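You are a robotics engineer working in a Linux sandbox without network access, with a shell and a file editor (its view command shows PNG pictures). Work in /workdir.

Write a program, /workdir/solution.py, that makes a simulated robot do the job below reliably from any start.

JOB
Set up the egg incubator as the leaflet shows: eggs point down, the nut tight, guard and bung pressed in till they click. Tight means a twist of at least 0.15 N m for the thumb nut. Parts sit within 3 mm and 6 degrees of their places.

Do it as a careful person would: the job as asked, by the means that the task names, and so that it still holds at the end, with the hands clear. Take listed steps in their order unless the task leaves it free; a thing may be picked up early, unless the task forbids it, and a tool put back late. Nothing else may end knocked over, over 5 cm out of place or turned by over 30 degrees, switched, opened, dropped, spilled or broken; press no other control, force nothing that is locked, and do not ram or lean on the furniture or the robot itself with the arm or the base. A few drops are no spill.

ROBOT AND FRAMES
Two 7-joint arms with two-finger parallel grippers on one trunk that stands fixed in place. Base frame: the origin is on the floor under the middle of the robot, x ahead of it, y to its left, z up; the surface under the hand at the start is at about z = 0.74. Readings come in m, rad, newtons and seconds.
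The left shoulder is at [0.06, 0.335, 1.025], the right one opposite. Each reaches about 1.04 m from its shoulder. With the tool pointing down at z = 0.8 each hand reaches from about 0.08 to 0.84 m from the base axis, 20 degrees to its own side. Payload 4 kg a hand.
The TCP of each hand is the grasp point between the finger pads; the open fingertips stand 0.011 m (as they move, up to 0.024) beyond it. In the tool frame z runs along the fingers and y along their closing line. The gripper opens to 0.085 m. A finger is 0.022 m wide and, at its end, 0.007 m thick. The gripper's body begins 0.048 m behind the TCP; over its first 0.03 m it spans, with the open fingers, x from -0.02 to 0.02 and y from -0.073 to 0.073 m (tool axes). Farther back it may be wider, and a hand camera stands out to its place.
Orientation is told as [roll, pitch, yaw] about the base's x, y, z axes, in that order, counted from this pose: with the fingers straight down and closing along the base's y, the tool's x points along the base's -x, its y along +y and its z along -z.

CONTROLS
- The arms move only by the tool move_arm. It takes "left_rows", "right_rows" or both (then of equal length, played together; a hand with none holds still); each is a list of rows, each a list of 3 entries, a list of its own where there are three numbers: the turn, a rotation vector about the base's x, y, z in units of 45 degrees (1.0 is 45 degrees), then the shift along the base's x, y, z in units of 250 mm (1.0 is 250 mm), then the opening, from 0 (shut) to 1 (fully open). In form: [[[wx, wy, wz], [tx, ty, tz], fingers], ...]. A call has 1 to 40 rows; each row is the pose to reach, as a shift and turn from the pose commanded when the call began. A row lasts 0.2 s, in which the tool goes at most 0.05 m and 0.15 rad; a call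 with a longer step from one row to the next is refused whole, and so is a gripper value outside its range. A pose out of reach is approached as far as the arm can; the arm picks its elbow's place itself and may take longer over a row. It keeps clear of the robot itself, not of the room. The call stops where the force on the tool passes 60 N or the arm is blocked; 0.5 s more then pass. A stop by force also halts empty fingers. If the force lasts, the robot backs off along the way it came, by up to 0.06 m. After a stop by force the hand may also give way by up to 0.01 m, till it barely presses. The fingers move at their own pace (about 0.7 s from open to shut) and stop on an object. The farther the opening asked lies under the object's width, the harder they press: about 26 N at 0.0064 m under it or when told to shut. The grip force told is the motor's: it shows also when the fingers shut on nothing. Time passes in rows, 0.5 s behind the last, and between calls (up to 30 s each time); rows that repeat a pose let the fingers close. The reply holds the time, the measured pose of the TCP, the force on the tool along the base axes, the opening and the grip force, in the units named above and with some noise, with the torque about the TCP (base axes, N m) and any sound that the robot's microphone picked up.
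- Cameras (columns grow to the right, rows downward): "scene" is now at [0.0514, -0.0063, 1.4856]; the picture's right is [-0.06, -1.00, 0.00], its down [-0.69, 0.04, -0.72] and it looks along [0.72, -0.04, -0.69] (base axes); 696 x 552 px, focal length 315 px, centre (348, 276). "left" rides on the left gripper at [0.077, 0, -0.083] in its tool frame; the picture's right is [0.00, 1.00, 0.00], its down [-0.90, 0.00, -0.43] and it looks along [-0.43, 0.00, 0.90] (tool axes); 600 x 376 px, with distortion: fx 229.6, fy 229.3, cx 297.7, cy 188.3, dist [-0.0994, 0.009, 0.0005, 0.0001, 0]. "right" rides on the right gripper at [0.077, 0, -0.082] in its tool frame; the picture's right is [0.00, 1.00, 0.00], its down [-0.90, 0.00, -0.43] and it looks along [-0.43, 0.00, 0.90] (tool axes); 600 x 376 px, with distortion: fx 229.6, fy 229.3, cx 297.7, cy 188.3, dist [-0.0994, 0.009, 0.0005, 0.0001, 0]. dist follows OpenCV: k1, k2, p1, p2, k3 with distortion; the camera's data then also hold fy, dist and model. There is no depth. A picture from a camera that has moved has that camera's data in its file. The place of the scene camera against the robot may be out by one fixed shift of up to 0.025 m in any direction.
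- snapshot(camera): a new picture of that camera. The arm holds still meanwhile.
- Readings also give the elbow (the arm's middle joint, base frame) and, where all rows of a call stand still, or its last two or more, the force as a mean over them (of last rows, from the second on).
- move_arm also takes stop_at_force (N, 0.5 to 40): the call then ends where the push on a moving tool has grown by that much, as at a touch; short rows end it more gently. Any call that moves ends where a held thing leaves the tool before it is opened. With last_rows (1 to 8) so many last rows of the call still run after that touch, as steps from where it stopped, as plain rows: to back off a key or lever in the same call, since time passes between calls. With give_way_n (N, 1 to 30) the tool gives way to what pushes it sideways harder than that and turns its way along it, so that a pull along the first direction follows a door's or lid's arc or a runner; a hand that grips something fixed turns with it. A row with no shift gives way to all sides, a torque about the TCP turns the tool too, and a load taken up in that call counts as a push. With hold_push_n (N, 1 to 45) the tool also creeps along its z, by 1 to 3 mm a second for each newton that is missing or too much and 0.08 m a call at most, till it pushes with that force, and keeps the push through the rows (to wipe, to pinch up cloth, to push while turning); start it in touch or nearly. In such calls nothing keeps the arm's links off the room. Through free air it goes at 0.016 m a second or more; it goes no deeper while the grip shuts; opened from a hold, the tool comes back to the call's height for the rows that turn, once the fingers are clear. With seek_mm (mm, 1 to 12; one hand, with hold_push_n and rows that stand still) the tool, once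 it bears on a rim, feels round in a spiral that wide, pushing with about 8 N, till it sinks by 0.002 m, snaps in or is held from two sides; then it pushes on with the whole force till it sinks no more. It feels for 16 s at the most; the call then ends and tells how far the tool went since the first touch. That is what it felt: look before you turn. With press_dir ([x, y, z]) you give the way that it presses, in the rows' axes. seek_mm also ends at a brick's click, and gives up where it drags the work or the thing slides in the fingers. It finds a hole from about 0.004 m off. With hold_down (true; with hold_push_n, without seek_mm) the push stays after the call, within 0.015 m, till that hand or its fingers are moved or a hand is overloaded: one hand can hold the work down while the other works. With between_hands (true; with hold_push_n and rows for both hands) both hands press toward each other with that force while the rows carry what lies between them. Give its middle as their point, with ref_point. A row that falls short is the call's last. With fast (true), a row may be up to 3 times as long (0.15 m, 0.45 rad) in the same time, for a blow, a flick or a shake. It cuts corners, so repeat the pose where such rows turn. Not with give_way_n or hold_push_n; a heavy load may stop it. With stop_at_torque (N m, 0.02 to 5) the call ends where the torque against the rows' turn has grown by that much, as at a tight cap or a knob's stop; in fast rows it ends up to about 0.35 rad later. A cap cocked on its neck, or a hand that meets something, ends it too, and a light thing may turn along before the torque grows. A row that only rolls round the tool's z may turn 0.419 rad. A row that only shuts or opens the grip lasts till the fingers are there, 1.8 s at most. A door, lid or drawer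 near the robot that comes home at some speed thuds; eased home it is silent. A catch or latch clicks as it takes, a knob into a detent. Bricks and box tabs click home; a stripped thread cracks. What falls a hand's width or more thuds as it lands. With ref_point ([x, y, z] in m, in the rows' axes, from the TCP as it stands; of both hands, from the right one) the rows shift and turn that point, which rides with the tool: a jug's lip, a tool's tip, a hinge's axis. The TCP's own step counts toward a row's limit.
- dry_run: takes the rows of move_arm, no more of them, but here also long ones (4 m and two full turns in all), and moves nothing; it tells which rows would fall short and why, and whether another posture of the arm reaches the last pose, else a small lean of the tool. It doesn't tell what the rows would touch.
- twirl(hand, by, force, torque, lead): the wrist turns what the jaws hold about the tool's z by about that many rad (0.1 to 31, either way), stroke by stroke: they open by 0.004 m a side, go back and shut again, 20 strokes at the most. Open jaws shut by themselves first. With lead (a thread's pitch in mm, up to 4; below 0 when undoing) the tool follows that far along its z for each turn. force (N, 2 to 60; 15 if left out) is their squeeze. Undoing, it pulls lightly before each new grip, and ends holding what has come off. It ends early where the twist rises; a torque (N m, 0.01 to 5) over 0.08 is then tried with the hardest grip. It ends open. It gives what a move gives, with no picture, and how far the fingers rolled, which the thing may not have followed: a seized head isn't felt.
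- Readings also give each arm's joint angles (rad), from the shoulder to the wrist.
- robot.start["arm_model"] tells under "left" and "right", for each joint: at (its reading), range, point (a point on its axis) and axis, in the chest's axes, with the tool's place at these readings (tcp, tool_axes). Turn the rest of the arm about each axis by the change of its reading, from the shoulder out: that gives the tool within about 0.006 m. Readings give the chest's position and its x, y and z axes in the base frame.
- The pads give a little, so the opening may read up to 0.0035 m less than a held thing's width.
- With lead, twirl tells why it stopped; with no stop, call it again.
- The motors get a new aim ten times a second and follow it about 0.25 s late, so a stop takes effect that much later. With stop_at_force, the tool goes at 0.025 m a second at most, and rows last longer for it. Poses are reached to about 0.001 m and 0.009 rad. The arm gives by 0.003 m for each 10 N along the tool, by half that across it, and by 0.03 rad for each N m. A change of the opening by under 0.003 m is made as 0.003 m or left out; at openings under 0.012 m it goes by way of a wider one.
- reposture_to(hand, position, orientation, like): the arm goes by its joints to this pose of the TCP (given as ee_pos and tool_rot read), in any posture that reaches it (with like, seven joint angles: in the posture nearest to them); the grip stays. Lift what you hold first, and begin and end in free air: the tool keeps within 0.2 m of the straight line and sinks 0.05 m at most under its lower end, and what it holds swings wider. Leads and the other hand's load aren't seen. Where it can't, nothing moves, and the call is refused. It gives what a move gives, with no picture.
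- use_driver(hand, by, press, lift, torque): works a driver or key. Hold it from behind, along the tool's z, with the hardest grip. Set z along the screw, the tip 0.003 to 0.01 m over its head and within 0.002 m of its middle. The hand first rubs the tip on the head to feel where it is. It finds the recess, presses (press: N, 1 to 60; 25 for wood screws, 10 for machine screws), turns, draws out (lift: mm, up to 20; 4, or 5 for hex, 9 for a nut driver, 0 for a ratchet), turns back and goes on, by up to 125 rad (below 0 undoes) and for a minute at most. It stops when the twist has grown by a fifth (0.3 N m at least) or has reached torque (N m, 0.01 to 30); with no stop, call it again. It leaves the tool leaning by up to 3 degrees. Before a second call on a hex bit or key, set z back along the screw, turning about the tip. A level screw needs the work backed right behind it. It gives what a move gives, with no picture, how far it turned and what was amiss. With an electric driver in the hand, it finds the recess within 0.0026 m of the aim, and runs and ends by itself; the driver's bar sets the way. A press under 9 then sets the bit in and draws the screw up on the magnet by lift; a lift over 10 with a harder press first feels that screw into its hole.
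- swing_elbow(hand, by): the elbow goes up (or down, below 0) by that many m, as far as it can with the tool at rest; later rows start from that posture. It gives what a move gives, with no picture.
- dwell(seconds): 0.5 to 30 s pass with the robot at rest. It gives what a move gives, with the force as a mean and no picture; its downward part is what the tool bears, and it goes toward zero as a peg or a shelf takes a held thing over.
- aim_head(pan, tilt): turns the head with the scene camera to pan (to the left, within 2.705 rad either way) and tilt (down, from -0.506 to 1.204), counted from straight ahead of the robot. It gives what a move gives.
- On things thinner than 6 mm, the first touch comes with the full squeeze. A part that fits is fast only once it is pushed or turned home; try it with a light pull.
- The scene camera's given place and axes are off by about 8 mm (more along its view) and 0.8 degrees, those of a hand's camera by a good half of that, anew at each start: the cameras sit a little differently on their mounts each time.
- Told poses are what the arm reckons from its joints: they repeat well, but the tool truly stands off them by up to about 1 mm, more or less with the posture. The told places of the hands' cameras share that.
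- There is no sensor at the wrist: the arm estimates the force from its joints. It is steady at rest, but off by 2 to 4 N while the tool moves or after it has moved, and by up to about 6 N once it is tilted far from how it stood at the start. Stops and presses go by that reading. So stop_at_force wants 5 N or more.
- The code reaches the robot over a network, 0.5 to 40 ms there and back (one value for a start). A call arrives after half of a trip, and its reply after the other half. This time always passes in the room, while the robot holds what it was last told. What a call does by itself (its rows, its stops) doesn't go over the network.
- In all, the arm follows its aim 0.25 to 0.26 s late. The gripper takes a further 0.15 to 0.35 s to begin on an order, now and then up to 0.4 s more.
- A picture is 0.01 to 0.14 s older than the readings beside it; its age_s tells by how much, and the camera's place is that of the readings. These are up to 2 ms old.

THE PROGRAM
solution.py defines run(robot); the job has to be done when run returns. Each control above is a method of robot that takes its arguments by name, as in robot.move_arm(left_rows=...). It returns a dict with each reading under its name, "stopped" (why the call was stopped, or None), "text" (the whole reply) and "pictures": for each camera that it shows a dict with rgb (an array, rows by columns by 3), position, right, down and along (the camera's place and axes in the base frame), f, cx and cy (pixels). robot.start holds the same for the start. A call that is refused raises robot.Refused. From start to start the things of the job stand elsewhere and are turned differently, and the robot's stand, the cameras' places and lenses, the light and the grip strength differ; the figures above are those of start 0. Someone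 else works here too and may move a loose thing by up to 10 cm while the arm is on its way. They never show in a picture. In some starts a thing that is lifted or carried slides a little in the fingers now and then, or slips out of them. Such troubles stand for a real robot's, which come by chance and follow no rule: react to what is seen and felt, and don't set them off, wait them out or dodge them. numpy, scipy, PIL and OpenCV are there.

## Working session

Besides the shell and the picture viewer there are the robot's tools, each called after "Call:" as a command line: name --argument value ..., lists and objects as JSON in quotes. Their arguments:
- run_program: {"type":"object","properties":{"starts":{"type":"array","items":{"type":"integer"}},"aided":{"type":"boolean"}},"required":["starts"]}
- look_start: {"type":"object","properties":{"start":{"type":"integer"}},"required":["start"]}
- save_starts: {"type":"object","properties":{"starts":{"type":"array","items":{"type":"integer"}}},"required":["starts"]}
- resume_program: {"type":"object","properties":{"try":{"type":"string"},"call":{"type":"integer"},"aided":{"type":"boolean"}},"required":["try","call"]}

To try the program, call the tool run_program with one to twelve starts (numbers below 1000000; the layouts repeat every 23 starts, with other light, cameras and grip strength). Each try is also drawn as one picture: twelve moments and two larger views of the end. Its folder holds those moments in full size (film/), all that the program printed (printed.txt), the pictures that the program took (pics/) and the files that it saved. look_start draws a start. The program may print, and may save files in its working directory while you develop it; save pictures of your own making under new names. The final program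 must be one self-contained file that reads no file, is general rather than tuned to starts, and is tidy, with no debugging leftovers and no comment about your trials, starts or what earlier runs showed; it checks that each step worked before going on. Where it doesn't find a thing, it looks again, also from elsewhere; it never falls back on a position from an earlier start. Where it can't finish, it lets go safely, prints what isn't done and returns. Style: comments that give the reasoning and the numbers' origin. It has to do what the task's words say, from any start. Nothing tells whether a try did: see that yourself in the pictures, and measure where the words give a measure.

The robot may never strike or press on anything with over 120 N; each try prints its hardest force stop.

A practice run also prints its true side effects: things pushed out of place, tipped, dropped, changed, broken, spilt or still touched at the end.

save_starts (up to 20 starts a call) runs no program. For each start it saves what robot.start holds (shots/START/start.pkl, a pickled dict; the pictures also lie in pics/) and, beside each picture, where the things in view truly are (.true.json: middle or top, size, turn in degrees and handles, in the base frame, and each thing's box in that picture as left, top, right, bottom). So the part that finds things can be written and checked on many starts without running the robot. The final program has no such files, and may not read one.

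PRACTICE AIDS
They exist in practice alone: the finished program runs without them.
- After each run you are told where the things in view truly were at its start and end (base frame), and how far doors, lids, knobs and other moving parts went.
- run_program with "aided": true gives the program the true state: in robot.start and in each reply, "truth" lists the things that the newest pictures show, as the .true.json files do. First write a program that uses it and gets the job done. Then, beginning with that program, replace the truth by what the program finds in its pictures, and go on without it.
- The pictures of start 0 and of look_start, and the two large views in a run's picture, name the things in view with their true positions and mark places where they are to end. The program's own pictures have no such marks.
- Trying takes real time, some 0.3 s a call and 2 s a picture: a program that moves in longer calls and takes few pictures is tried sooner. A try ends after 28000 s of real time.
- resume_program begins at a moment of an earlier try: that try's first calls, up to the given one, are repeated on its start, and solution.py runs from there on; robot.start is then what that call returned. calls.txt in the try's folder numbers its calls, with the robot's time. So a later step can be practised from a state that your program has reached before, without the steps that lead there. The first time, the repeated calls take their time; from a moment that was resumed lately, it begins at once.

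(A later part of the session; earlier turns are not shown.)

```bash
            before, top, after = slope[row, k - 1], slope[row, k], slope[row, k + 1]
            offsets[chosen] = s[k] + 0.25 * np.clip((after - before) / np.maximum(
                2 * (2 * top - before - after), 1e-6), -1, 1)
            # The grain of the pictures alone gives slopes of 1 to 2 grey levels a pixel.
            weights[chosen] = ramp(top, 2, 6) * peak[row, k - 1]
        return offsets, weights

    def colour_match(self):
        match = np.ones(len(self.uv))
        for outline, chosen in self.groups:
            if outline.colour:
                beside = self.uv[chosen] - 2.5 * outline.sign * self.normals[chosen]
                match[chosen] = ramp(lookup(self.view.colour(outline.colour), beside), -0.1, 0.5)
        return match


def on_table(thing):
    """The ways in which a thing on a level surface is free, as columns of shift and turn, one sigma each."""
    turns = thing.kind in ('base', 'plate', 'cover', 'stand', 'block') or 0.5 < thing.tilt < np.pi - 0.5
    return np.diag([10 * MM, 10 * MM, 0, 0, 0, 10 * DEG * turns])


def fit(thing, views, others=(), reaches=(4, 2.5, 1.5), freedom=None, calibrate=False):
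    """Moves the thing (and, to calibrate, the camera on its mount) until its outlines lie on the pictures' edges.

    Sets and returns thing.score, the share of the outline in sight that an edge of the right colour confirms.
    """
    freedom = on_table(thing) if freedom is None else freedom
    mount_sigma = np.r_[[6 * MM] * 3, [0.6 * DEG] * 3] * calibrate
    camera = views[0].camera
    gone = np.r_[np.zeros(6), camera.mount / np.maximum(mount_sigma, 1e-9) * calibrate]
    for reach in reaches:
        rows, offsets, weights = [], [], []
        for view in views:
            edges = Edges(view, thing, others)
            push = np.einsum('ni,nij->nj', edges.normals, edges.motion)
            own = np.c_[push, np.cross(edges.points - thing.middle, push)] @ freedom
            mount = -np.c_[push @ view.R, np.cross(edges.points - view.p, push) @ view.R] * mount_sigma
            offset, weight = edges.measure(reach)
            rows.append(np.c_[own, mount]), offsets.append(offset), weights.append(weight)
        rows, offsets, weights = np.vstack(rows), np.concatenate(offsets), np.concatenate(weights)
        step = np.zeros(12)
        for scale in np.linspace(reach, 0.25 * reach, 6):
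            # Neighbouring points err alike, so each counts as if it were good to a whole pixel only.
            w = weights / (1 + ((offsets - rows @ step) / scale) ** 2)
            step = np.linalg.solve(rows.T @ (rows * w[:, None]) + np.eye(12), rows.T @ (w * offsets) - gone)
        gone += step
        move = freedom @ step[:6]
        thing.shift(move[:3], move[3:])
        camera.mount = camera.mount + mount_sigma * step[6:]
    return rate(thing, views, others)


def rate(thing, views, others=()):
    """The share of the visible outline that the pictures confirm; thing.seen is the share that is visible."""
    good = count = total = 0
    for view in views:
        edges = Edges(view, thing, others)
        offsets, weights = edges.measure(2)
        good += np.sum(weights * np.exp(-0.5 * (offsets / 0.9) ** 2) * edges.colour_match())
        count, total = count + len(offsets), total + edges.total
    thing.score, thing.seen = good / (count + 5), count / total
    return thing.score


def slide(thing, views, others, radius):
    """Slides the thing over a grid on the table to where its outlines meet the most edges; returns that merit."""
    step = max(radius / 9, 1.0 * MM)
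    grid = np.mgrid[-radius:radius + step / 2:step, -radius:radius + step / 2:step].reshape(2, -1).T
    merit, count = np.zeros(len(grid)), 0
    for view in views:
        edges = Edges(view, thing, others)
        blur = float(np.clip(np.round(0.5 * step * view.focal[0] / np.linalg.norm(thing.middle - view.p)), 1, 3))
        count += len(edges.uv)
        for outline, chosen in edges.groups:
            n = edges.normals[chosen]
            uv = edges.uv[chosen] + np.einsum('nij,gj->gni', edges.motion[chosen][..., :2], grid)
            gx, gy = [lookup(g, uv).reshape(uv.shape[:2] + (-1,)) for g in view.slopes(outline.channel, blur)]
            across, along = gx * n[:, :1] + gy * n[:, 1:], gx * n[:, 1:] - gy * n[:, :1]
            across = np.linalg.norm(across, axis=2) if outline.channel == 'any' else -outline.sign * across[..., 0]
            value = np.tanh(np.maximum(across - 0.7 * np.linalg.norm(along, axis=2), 0) * blur / 6)
            if outline.colour:
                value *= 0.25 + 0.75 * lookup(view.colour(outline.colour), uv - 2.5 * outline.sign * n)
            merit += value.sum(1)
    thing.shift(np.r_[grid[np.argmax(merit)], 0])
    return merit.max() / (count + 10)


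CELL = 3 * MM
AREA = np.moveaxis(np.mgrid[0.15:1.05:CELL, -0.85:0.75:CELL], 0, -1)


def top_map(views, colour, height):
    """The colour seen from above on a level plane, over AREA; steep and near views count most."""
    points = np.dstack([AREA, np.full(AREA.shape[:2], TABLE + height)])
    total, weights = np.zeros(AREA.shape[:2]), np.zeros(AREA.shape[:2])
    for view in views:
        uv, away = view.project(points), points - view.p
        weight = (0.3 * np.abs(away[..., 2]) / np.sum(away ** 2, 2)) ** 3
        weight = np.minimum(weight, 1) * view.shows(points, 2) * lookup(view.free_of_hand(), uv)
        total += weight * lookup(view.colour(colour), uv)
        weights += weight
    return (total / (weights + 2e-3)).astype(np.float32)


def match_patch(picture, inside, border, yaws, count, spacing):
    """The best places (merit, xy, yaw) for a patch with colour where inside(x, y) and none where border(x, y)."""
    span = np.arange(-80, 81) * CELL
    x, y = np.meshgrid(span, span, indexing='ij')
    merits = []
    for yaw in yaws:
        u, v = np.cos(yaw) * x + np.sin(yaw) * y, np.cos(yaw) * y - np.sin(yaw) * x
        plus, minus = inside(u, v), border(u, v) & ~inside(u, v)
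        cut = min(np.argmax((plus | minus).any(0)), np.argmax((plus | minus).any(1)))
        kernel = (plus / plus.sum() - minus / minus.sum())[cut:161 - cut, cut:161 - cut]
        merits.append(cv2.filter2D(picture, -1, kernel.astype(np.float32), borderType=cv2.BORDER_CONSTANT))
    merit, which = np.max(merits, 0), np.argmax(merits, 0)
    found = []
    for _ in range(count):
        cell = np.unravel_index(np.argmax(merit), merit.shape)
        found.append((merit[cell], AREA[cell], yaws[which[cell]]))
        merit[np.linalg.norm(AREA - AREA[cell], axis=2) < spacing] = -1
    return found


def covered(things, height):
    """The cells of AREA that these things stand on."""
    mask = np.zeros(AREA.shape[:2], bool)
    for thing in things:
        near = np.linalg.norm(AREA - thing.middle[:2], axis=2) < thing.shape.radius
        points = np.c_[AREA[near], np.full(near.sum(), TABLE + height)]
        mask[near] |= thing.distance(points) < 2 * MM
    return mask


def best_views(views, point, count=3):
    """The views that show a point best: from near, and clear of the fingers."""
    ring = point + circle(0, 0, 0, 0.02, 6)
    merits = [np.mean(view.shows(ring) * lookup(view.free_of_hand(), view.project(ring)))
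              / np.linalg.norm(point - view.p) for view in views]
    return [views[k] for k in np.argsort(merits)[::-1][:count] if merits[k] > 0.3 * max(merits)]


def guesses(kind, xy, yaw, things):
    """The poses that a thing seen at about xy may have, each with whether it is free to slide."""
    if len(SHAPES[kind].patch) == 4:
        return [(resting(kind, xy, yaw + flip), True) for flip in (0, np.pi)[:1 if kind in ('stand', 'block') else 2]]
    poses = []
    for rest in RESTS.get(kind, [None]):
        lying = rest is not None and 45 < rest[0] < 135
        poses += [(resting(kind, xy, a, rest), True) for a in np.arange(0, 360, 20 if lying else 360) * DEG]
    for holder in things:
        # An egg sinks into the stand till its point is 12 mm over the table; the thermometer's head rests on its block.
        if (kind, holder.kind) == ('egg', 'stand'):
            seats = [holder.at(x, y, 12) for x, y in STAND_HOLES]
        elif (kind, holder.kind) == ('thermometer', 'block'):
            seats = [holder.at(0, 0, 5)]
        else:
            continue
        poses += [(Thing(kind, np.eye(3), p), False) for p in seats if np.linalg.norm(p[:2] - xy) < 30 * MM]
    return poses


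def identify(kind, xy, yaw, views, things, radius=14 * MM):
    """The pose near xy that fits the views best, or None."""
    views = best_views(views, np.r_[xy, TABLE + SHAPES[kind].patch[1] * MM], 4 if SHAPES[kind].radius > 0.1 else 3)
    if not views:
        return None
    near = [t for t in things if np.linalg.norm(t.middle[:2] - xy) < t.shape.radius + SHAPES[kind].radius + 0.1]
    ranked = []
    for thing, loose in guesses(kind, xy, yaw, near):
        merit = slide(thing, views, near, radius if loose else 3 * MM)
        if not loose or all(t.distance(thing.middle) > 7 * MM for t in near):
            ranked.append((merit, thing))
    ranked.sort(key=lambda entry: -entry[0])
    # The best of each way to rest is fitted, and the runner-up too, since a lying thing may lie end for end.
    best_of_rest = {(round(t.tilt, 1), round(t.middle[2], 3)): t for _, t in ranked[::-1]}
    finalists = [t for m, t in ranked if m > 0.6 * ranked[0][0] and t in best_of_rest.values()]
    for thing in list(finalists):
        if 0.5 < thing.tilt < np.pi - 0.5:
            finalists.append(thing.copy())
            finalists[-1].shift(np.zeros(3), UP * np.pi)
    for thing in finalists:
        fit(thing, views, near)
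    # Things stand upright far more often than not, so another pose has to fit clearly better.
    return max(finalists, key=lambda t: t.score + 0.03 * (t.tilt < 0.1), default=None)


# The least score that shows a thing to be there; glass and polished steel give only part of their outline.
ENOUGH = {'cover': 0.3, 'thermometer': 0.3, 'stand': 0.3, 'base': 0.35, 'block': 0.35}


def enough(thing):
    return thing is not None and thing.score > ENOUGH.get(thing.kind, 0.42)


def search(kind, views, things, count=1, around=None):
    """Looks for up to `count` things of a kind, apart from the known things; around = (xy, radius) narrows it."""
    colour, height, half_x, *half_y = SHAPES[kind].patch
    a = half_x * MM
    picture = top_map(views, colour, height * MM)
    holders = {'egg': 'stand', 'thermometer': 'block'}.get(kind)
    picture[covered([t for t in things if t.kind != holders], 8 * MM)] = 0
    if around:
        picture[np.linalg.norm(AREA - around[0][:2], axis=2) > around[1] + SHAPES[kind].radius] = 0
    if half_y:
        b = half_y[0] * MM
        seeds = match_patch(picture, lambda u, v: (np.abs(u) < a) & (np.abs(v) < b),
                            lambda u, v: (np.abs(u) < a + 15 * MM) & (np.abs(v) < b + 15 * MM),
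                            np.arange(0, 180, 3) * DEG, count + 3, 1.5 * a)
    else:
        seeds = match_patch(picture, lambda u, v: np.hypot(u, v) < a, lambda u, v: np.hypot(u, v) < a + 12 * MM,
                            [0.0], count + (7 if kind == 'thermometer' else 4), 1.5 * a)
    found = []
    for merit, xy, yaw in seeds:
        if merit < max(0.08, 0.3 * seeds[0][0]) or sum(t.score > 0.65 for t in found) >= count:
            break
        thing = identify(kind, xy, yaw, views, things + [t for t in found if t.score > 0.55])
        if enough(thing) and all(np.linalg.norm(t.middle - thing.middle) > 30 * MM for t in found):
            found.append(thing)
    return sorted(found, key=lambda t: -t.score)[:count]


def find_leaflet(views):
    """The leaflet's lower edge is the long line where the table turns white, at the far side."""
    picture = np.maximum(top_map(views, 'white', 5 * MM), 0) * (AREA[..., 0] > 0.6)
    merit, xy, yaw = match_patch(picture, lambda u, v: (u > 0) & (u < 20 * MM) & (np.abs(v) < 0.21),
                                 lambda u, v: (u > -20 * MM) & (u < 20 * MM) & (np.abs(v) < 0.235),
                                 np.arange(-20, 21, 2) * DEG, 1, 0)[0]
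    return [Thing('leaflet', turn(UP * yaw) @ turn([0, 24 * DEG, 0]), np.r_[xy, TABLE])] if merit > 0.25 else []

E
cat > dev/tv.py <<'E'
import sys,glob,pickle,time,json
sys.path.insert(0,'/workdir'); sys.path.insert(0,'/workdir/dev')
exec(open('/workdir/src/p1_shapes.py').read()+open('/workdir/src/p2_vision.py').read())
from lib0 import rpy
from mont import mont
NAME={'incubator base':'base','water pot':'pot','egg plate':'plate','hatching egg':'egg','incubator cover':'cover','thermometer':'thermometer','pot guard':'guard','thumb nut':'nut','filler bung':'bung','egg stand':'stand','thermometer block':'block','leaflet':'leaflet'}
def ldv(f,cam,h):
    d=pickle.load(open(f,'rb')); r=d['read']; v=View(d['pic'],cam,rpy(*r[h+'_tool_rot']),np.array(r[h+'_ee_pos']),r[h+'_opening']); v.truth=d['truth']; return v
def boxc(t):
    H={'base':32,'pot':18,'plate':17,'egg':27.7,'cover':44,'thermometer':23.5,'guard':12.5,'nut':11,'bung':10,'stand':15,'block':15,'leaflet':0}[t.kind]; return t.at(0,0,H)
def cmp(t,T):
    c=[x for x in T if NAME[x['name']]==t.kind]
    if not c: return f'{t.kind}:{t.score:.2f} ?'
    x=min(c,key=lambda x:np.linalg.norm(x['centre']-boxc(t))); e=(boxc(t)-x['centre'])*1e3
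    s=f"{t.kind}:{t.score:.2f}({e[0]:.0f},{e[1]:.0f},{e[2]:.0f}"
    if t.kind in('base','plate','cover','stand'): s+=f",y{wrap(t.yaw-x['yaw']*DEG)/DEG:.0f}"
    if abs(t.tilt/DEG-x['tilt'])>3 or x['tilt']>3: s+=f",t{t.tilt/DEG:.0f}/{x['tilt']}"
    return s+')'
def overlay(v,things,sc=2):
    im=cv2.resize(v.rgb[:,:,::-1],None,fx=sc,fy=sc,interpolation=cv2.INTER_CUBIC)
    for t in things:
        if not t.shape.outlines: continue
        e=Edges(v,t,things)
        if not len(e.uv): continue
        o,w=e.measure(2); g=w*np.exp(-.5*(o/.9)**2)*e.colour_match()
        for p,k in zip((e.uv+.5)*sc-.5,g): cv2.circle(im,(int(p[0]*16),int(p[1]*16)),12,(0,255,0) if k>.5 else (255,0,255),-1,cv2.LINE_AA,4)
    return im
if __name__=='__main__':
  for d in sorted(glob.glob('/workdir/runs/008_*/')):
    V=[]; T={}; t0=time.time()
    for h in('right','left'):
        cam=Camera(); S=[ldv(f,cam,h) for f in sorted(glob.glob(d+f's{h[0]}?.pkl'))]; C=[ldv(f,cam,h) for f in sorted(glob.glob(d+f'c{h[0]}?.pkl'))]
        learn_table_colour(S)
        for v in S+C:
            for x in v.truth: T[tuple(x['centre'])]=x
        ENOUGH['base']=0.05
        b=search('base',S,[])[0]; s0=cmp(b,T.values())
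        fit(b,C+best_views(S,b.middle,2),[],(14,10,6,4,2.5,1.5),calibrate=True); cam.calibrated=True
        print(h,s0,cmp(b,T.values()),(cam.mount*1e3).round(1),[round(rate(b.copy(),[v]),2) for v in C]); V+=S+C
    things=[b]+find_leaflet(V); print('leaflet',things[-1].p.round(3),round(things[-1].yaw/DEG),'t',round(time.time()-t0,1))
    for k,n in(('plate',1),('cover',1),('stand',1),('pot',1),('guard',1),('nut',1),('bung',1),('egg',6),('block',1),('thermometer',1)):
        t0=time.time(); f=search(k,V,things,n); things+=f; print('  ',k,' '.join(cmp(t,T.values()) for t in f),f'[{time.time()-t0:.1f}s]',end='')
    print()
    if 'start8' in d: mont([overlay(V[i],things,1.5) for i in(1,3,5,10)],2)
E
cd dev; python3 tv.py
```

```text
right base:0.43(7,-9,0,y1) base:0.92(2,0,0,y0) [  1.   -1.4 -12.2  -1.5  -6.7   2.7] [np.float64(0.93), np.float64(0.87), np.float64(0.9)]
left base:0.82(-4,2,0,y0) base:0.91(1,-0,0,y0) [-2.5  0.8  1.  -7.  -1.2 -1.5] [np.float64(0.93), np.float64(0.84), np.float64(0.9)]
leaflet [0.852 0.032 0.74 ] 2 t 3.6
   plate plate:0.75(1,1,0,y-0) [1.2s]   cover cover:0.78(0,-1,0,y-0) [1.0s]   stand stand:0.71(1,-1,0,y180) [1.1s]   pot pot:0.79(0,-1,0) [0.9s]   guard guard:0.87(1,-1,0) [0.5s]   nut nut:0.64(-0,-0,0) [1.6s]   bung bung:0.75(1,-1,0) [0.8s]   egg egg:0.90(1,-1,-0) egg:0.87(1,-1,-0) egg:0.84(1,-1,-0) egg:0.82(2,-1,-0) egg:0.81(1,-1,-0) egg:0.74(2,-1,-0) [2.8s]   block block:0.90(1,-1,0) [1.0s]   thermometer thermometer:0.77(0,-1,0,t90/90) [0.9s]
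right base:0.63(4,-7,0,y-0) base:0.87(0,-1,0,y-0) [ 2.8 -3.6 -6.9  4.8  6.9 -0.1] [np.float64(0.93), np.float64(0.8), np.float64(0.85)]
left base:0.90(-2,-1,0,y0) base:0.90(0,1,0,y-0) [ 1.   4.2 -1.5  1.3  2.5  6.7] [np.float64(0.92), np.float64(0.87), np.float64(0.88)]
leaflet [ 0.849 -0.037  0.74 ] -4 t 3.1
   plate plate:0.75(-0,-0,0,y1) [1.1s]   cover cover:0.75(-1,0,0,y0) [1.0s]   stand stand:0.57(0,-0,0,y179) [1.3s]   pot pot:0.75(-0,1,0) [1.0s]   guard guard:0.85(1,0,0) [0.4s]   nut nut:0.79(0,-0,0) [0.6s]   bung bung:0.85(0,0,0) [0.6s]   egg egg:0.87(0,-0,-0) egg:0.86(-0,0,-0) egg:0.83(1,-0,-0) egg:0.80(0,0,-0) egg:0.78(1,-1,-0) egg:0.70(0,-1,-0) [2.8s]   block block:0.88(0,-1,0) [0.9s]   thermometer thermometer:0.69(3,-1,0,t90/90) [0.7s]
right base:0.81(-0,-0,0,y1) base:0.86(1,-0,0,y0) [-0.5  1.5 -1.1  3.7 -2.1  6.8] [np.float64(0.85), np.float64(0.78), np.float64(0.86)]
left base:0.37(-7,7,0,y1) base:0.90(0,-0,0,y0) [-0.9  6.  -8.5 -3.3 -3.9  9.7] [np.float64(0.94), np.float64(0.84), np.float64(0.86)]
leaflet [ 0.846 -0.001  0.74 ] 0 t 2.9
   plate plate:0.79(1,-1,0,y0) [1.0s]   cover cover:0.74(0,-0,0,y-0) [0.9s]   stand stand:0.68(0,-1,0,y-180) [1.0s]   pot pot:0.81(0,-1,0) [0.7s]   guard guard:0.87(-0,-1,0) [0.4s]   nut nut:0.49(0,-0,0) [1.3s]   bung bung:0.88(0,-1,0) [0.5s]   egg egg:0.88(0,-1,-0) egg:0.85(1,-1,-0) egg:0.78(1,-1,-0) egg:0.77(1,-1,-0) egg:0.74(1,-1,-0) egg:0.72(-0,-1,-0) [2.3s]   block block:0.65(1,-0,0) [0.9s]   thermometer thermometer:0.37(256,-271,-14,t90/2) [2.4s]
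right base:0.74(-4,-2,0,y1) base:0.91(-1,-1,0,y0) [-0.4  1.6  2.5 -2.5  6.   6.3] [np.float64(0.9), np.float64(0.88), np.float64(0.89)]
left base:0.89(-2,-0,0,y0) base:0.91(-0,0,0,y1) [-0.8  0.5  1.5  0.1  0.6 -5.9] [np.float64(0.9), np.float64(0.9), np.float64(0.88)]
leaflet [ 0.828 -0.175  0.74 ] -2 t 2.8
   plate plate:0.77(-0,-1,0,y-0) [1.0s]   cover cover:0.78(-1,-0,0,y0) [0.9s]   stand stand:0.69(-1,-1,0,y180) [0.9s]   pot pot:0.76(-1,1,0) [0.7s]   guard guard:0.78(-1,-0,0) [0.4s]   nut nut:0.64(-1,-0,0) [1.5s]   bung bung:0.81(-2,0,0) [0.6s]   egg egg:0.89(-0,-1,-0) egg:0.87(-1,0,1,t79/79) egg:0.85(-1,-1,-0) egg:0.81(-0,-0,-0) egg:0.71(-0,-0,-0) [2.3s]   block block:0.85(-1,-1,0) [0.9s]   thermometer thermometer:0.75(-0,-1,0,t90/90) [0.7s]
```

View /workdir/pics/m1.png

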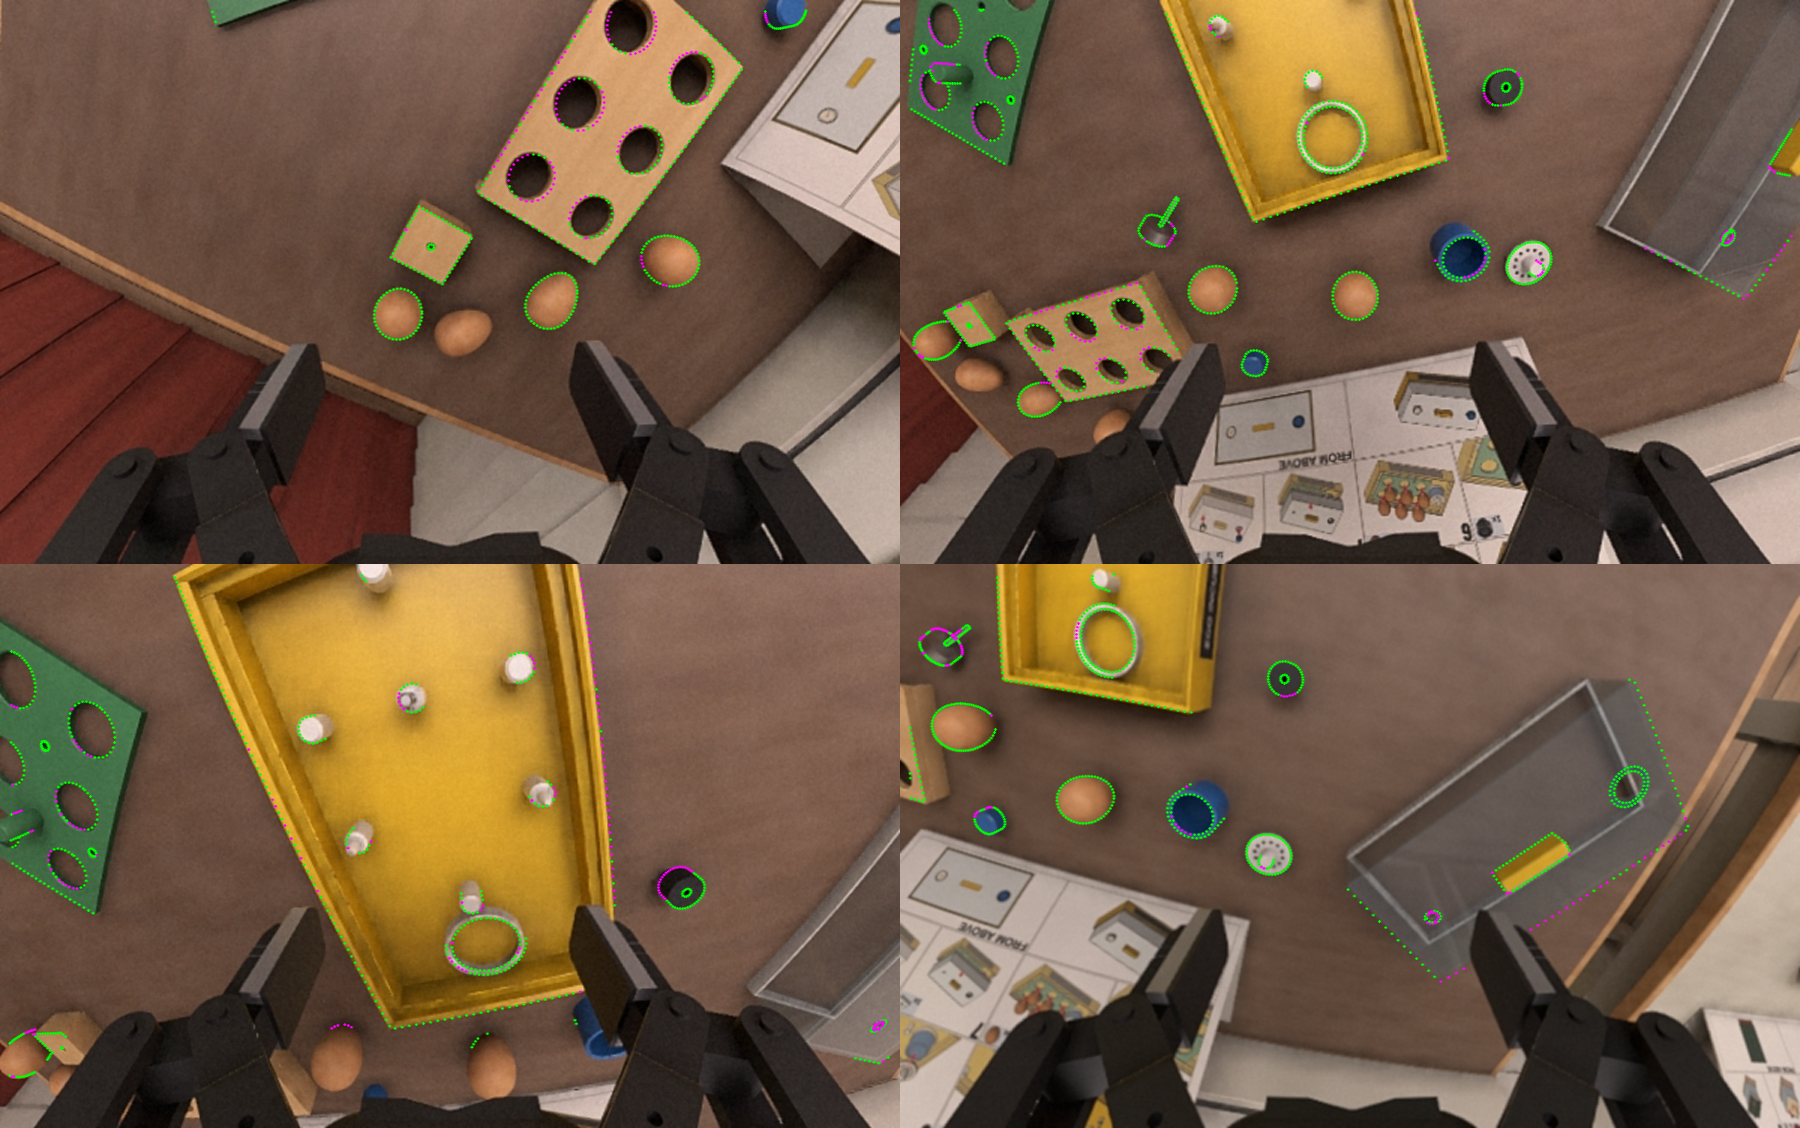

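```bash
cd /workdir && ls -la . src dev runs | head -100
```

```text
.:
total 48
drwxr-xr-x  8 agent agent 4096 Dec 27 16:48 .
drwxr-xr-x 22 root  root  4096 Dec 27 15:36 ..
drwxr-xr-x  2 agent agent 4096 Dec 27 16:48 dev
drwxr-xr-x  2 agent agent 4096 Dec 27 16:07 pics
drwxr-xr-x 11 agent agent 4096 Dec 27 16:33 runs
drwxr-xr-x 42 agent agent 4096 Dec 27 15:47 shots
-rw-r--r--  1 agent agent 5791 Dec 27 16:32 solution.py
drwxr-xr-x  2 agent agent 4096 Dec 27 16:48 src
drwxr-xr-x  3 agent agent 4096 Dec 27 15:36 start0
-rw-r--r--  1 agent agent  959 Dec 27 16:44 tab.py

dev:
total 64
drwxr-xr-x 2 agent agent 4096 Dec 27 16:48 .
drwxr-xr-x 8 agent agent 4096 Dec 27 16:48 ..
-rw-r--r-- 1 agent agent 2026 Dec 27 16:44 col.py
-rw-r--r-- 1 agent agent 1818 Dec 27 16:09 eng0.py
-rw-r--r-- 1 agent agent 3407 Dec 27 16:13 lib0.py
-rw-r--r-- 1 agent agent 1135 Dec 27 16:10 m1.py
-rw-r--r-- 1 agent agent  805 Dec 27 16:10 m2.py
-rw-r--r-- 1 agent agent 4208 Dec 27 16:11 m3.py
-rw-r--r-- 1 agent agent 1166 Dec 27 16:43 m4.py
-rw-r--r-- 1 agent agent 6616 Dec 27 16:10 meas.py
-rw-r--r-- 1 agent agent  931 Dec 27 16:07 mont.py
-rw-r--r-- 1 agent agent 1151 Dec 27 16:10 par.pkl
-rw-r--r-- 1 agent agent 1262 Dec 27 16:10 par2.pkl
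-rw-r--r-- 1 agent agent 2976 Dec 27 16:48 tv.py

runs:
total 44
drwxr-xr-x 11 agent agent 4096 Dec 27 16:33 .
drwxr-xr-x  8 agent agent 4096 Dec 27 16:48 ..
drwxr-xr-x  4 agent agent 4096 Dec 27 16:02 003_start0
drwxr-xr-x  4 agent agent 4096 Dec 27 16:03 004_start0
drwxr-xr-x  4 agent agent 4096 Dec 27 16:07 005_start0
drwxr-xr-x  4 agent agent 4096 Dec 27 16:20 006_start0
drwxr-xr-x  4 agent agent 4096 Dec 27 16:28 007_start0
drwxr-xr-x  4 agent agent 4096 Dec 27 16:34 008_start0
drwxr-xr-x  4 agent agent 4096 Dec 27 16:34 008_start15
drwxr-xr-x  4 agent agent 4096 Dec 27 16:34 008_start17
drwxr-xr-x  4 agent agent 4096 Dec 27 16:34 008_start8

src:
total 44
drwxr-xr-x 2 agent agent  4096 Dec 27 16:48 .
drwxr-xr-x 8 agent agent  4096 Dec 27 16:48 ..
-rw-r--r-- 1 agent agent 11758 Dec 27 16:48 p1_shapes.py
-rw-r--r-- 1 agent agent 23730 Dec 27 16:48 p2_vision.py
```

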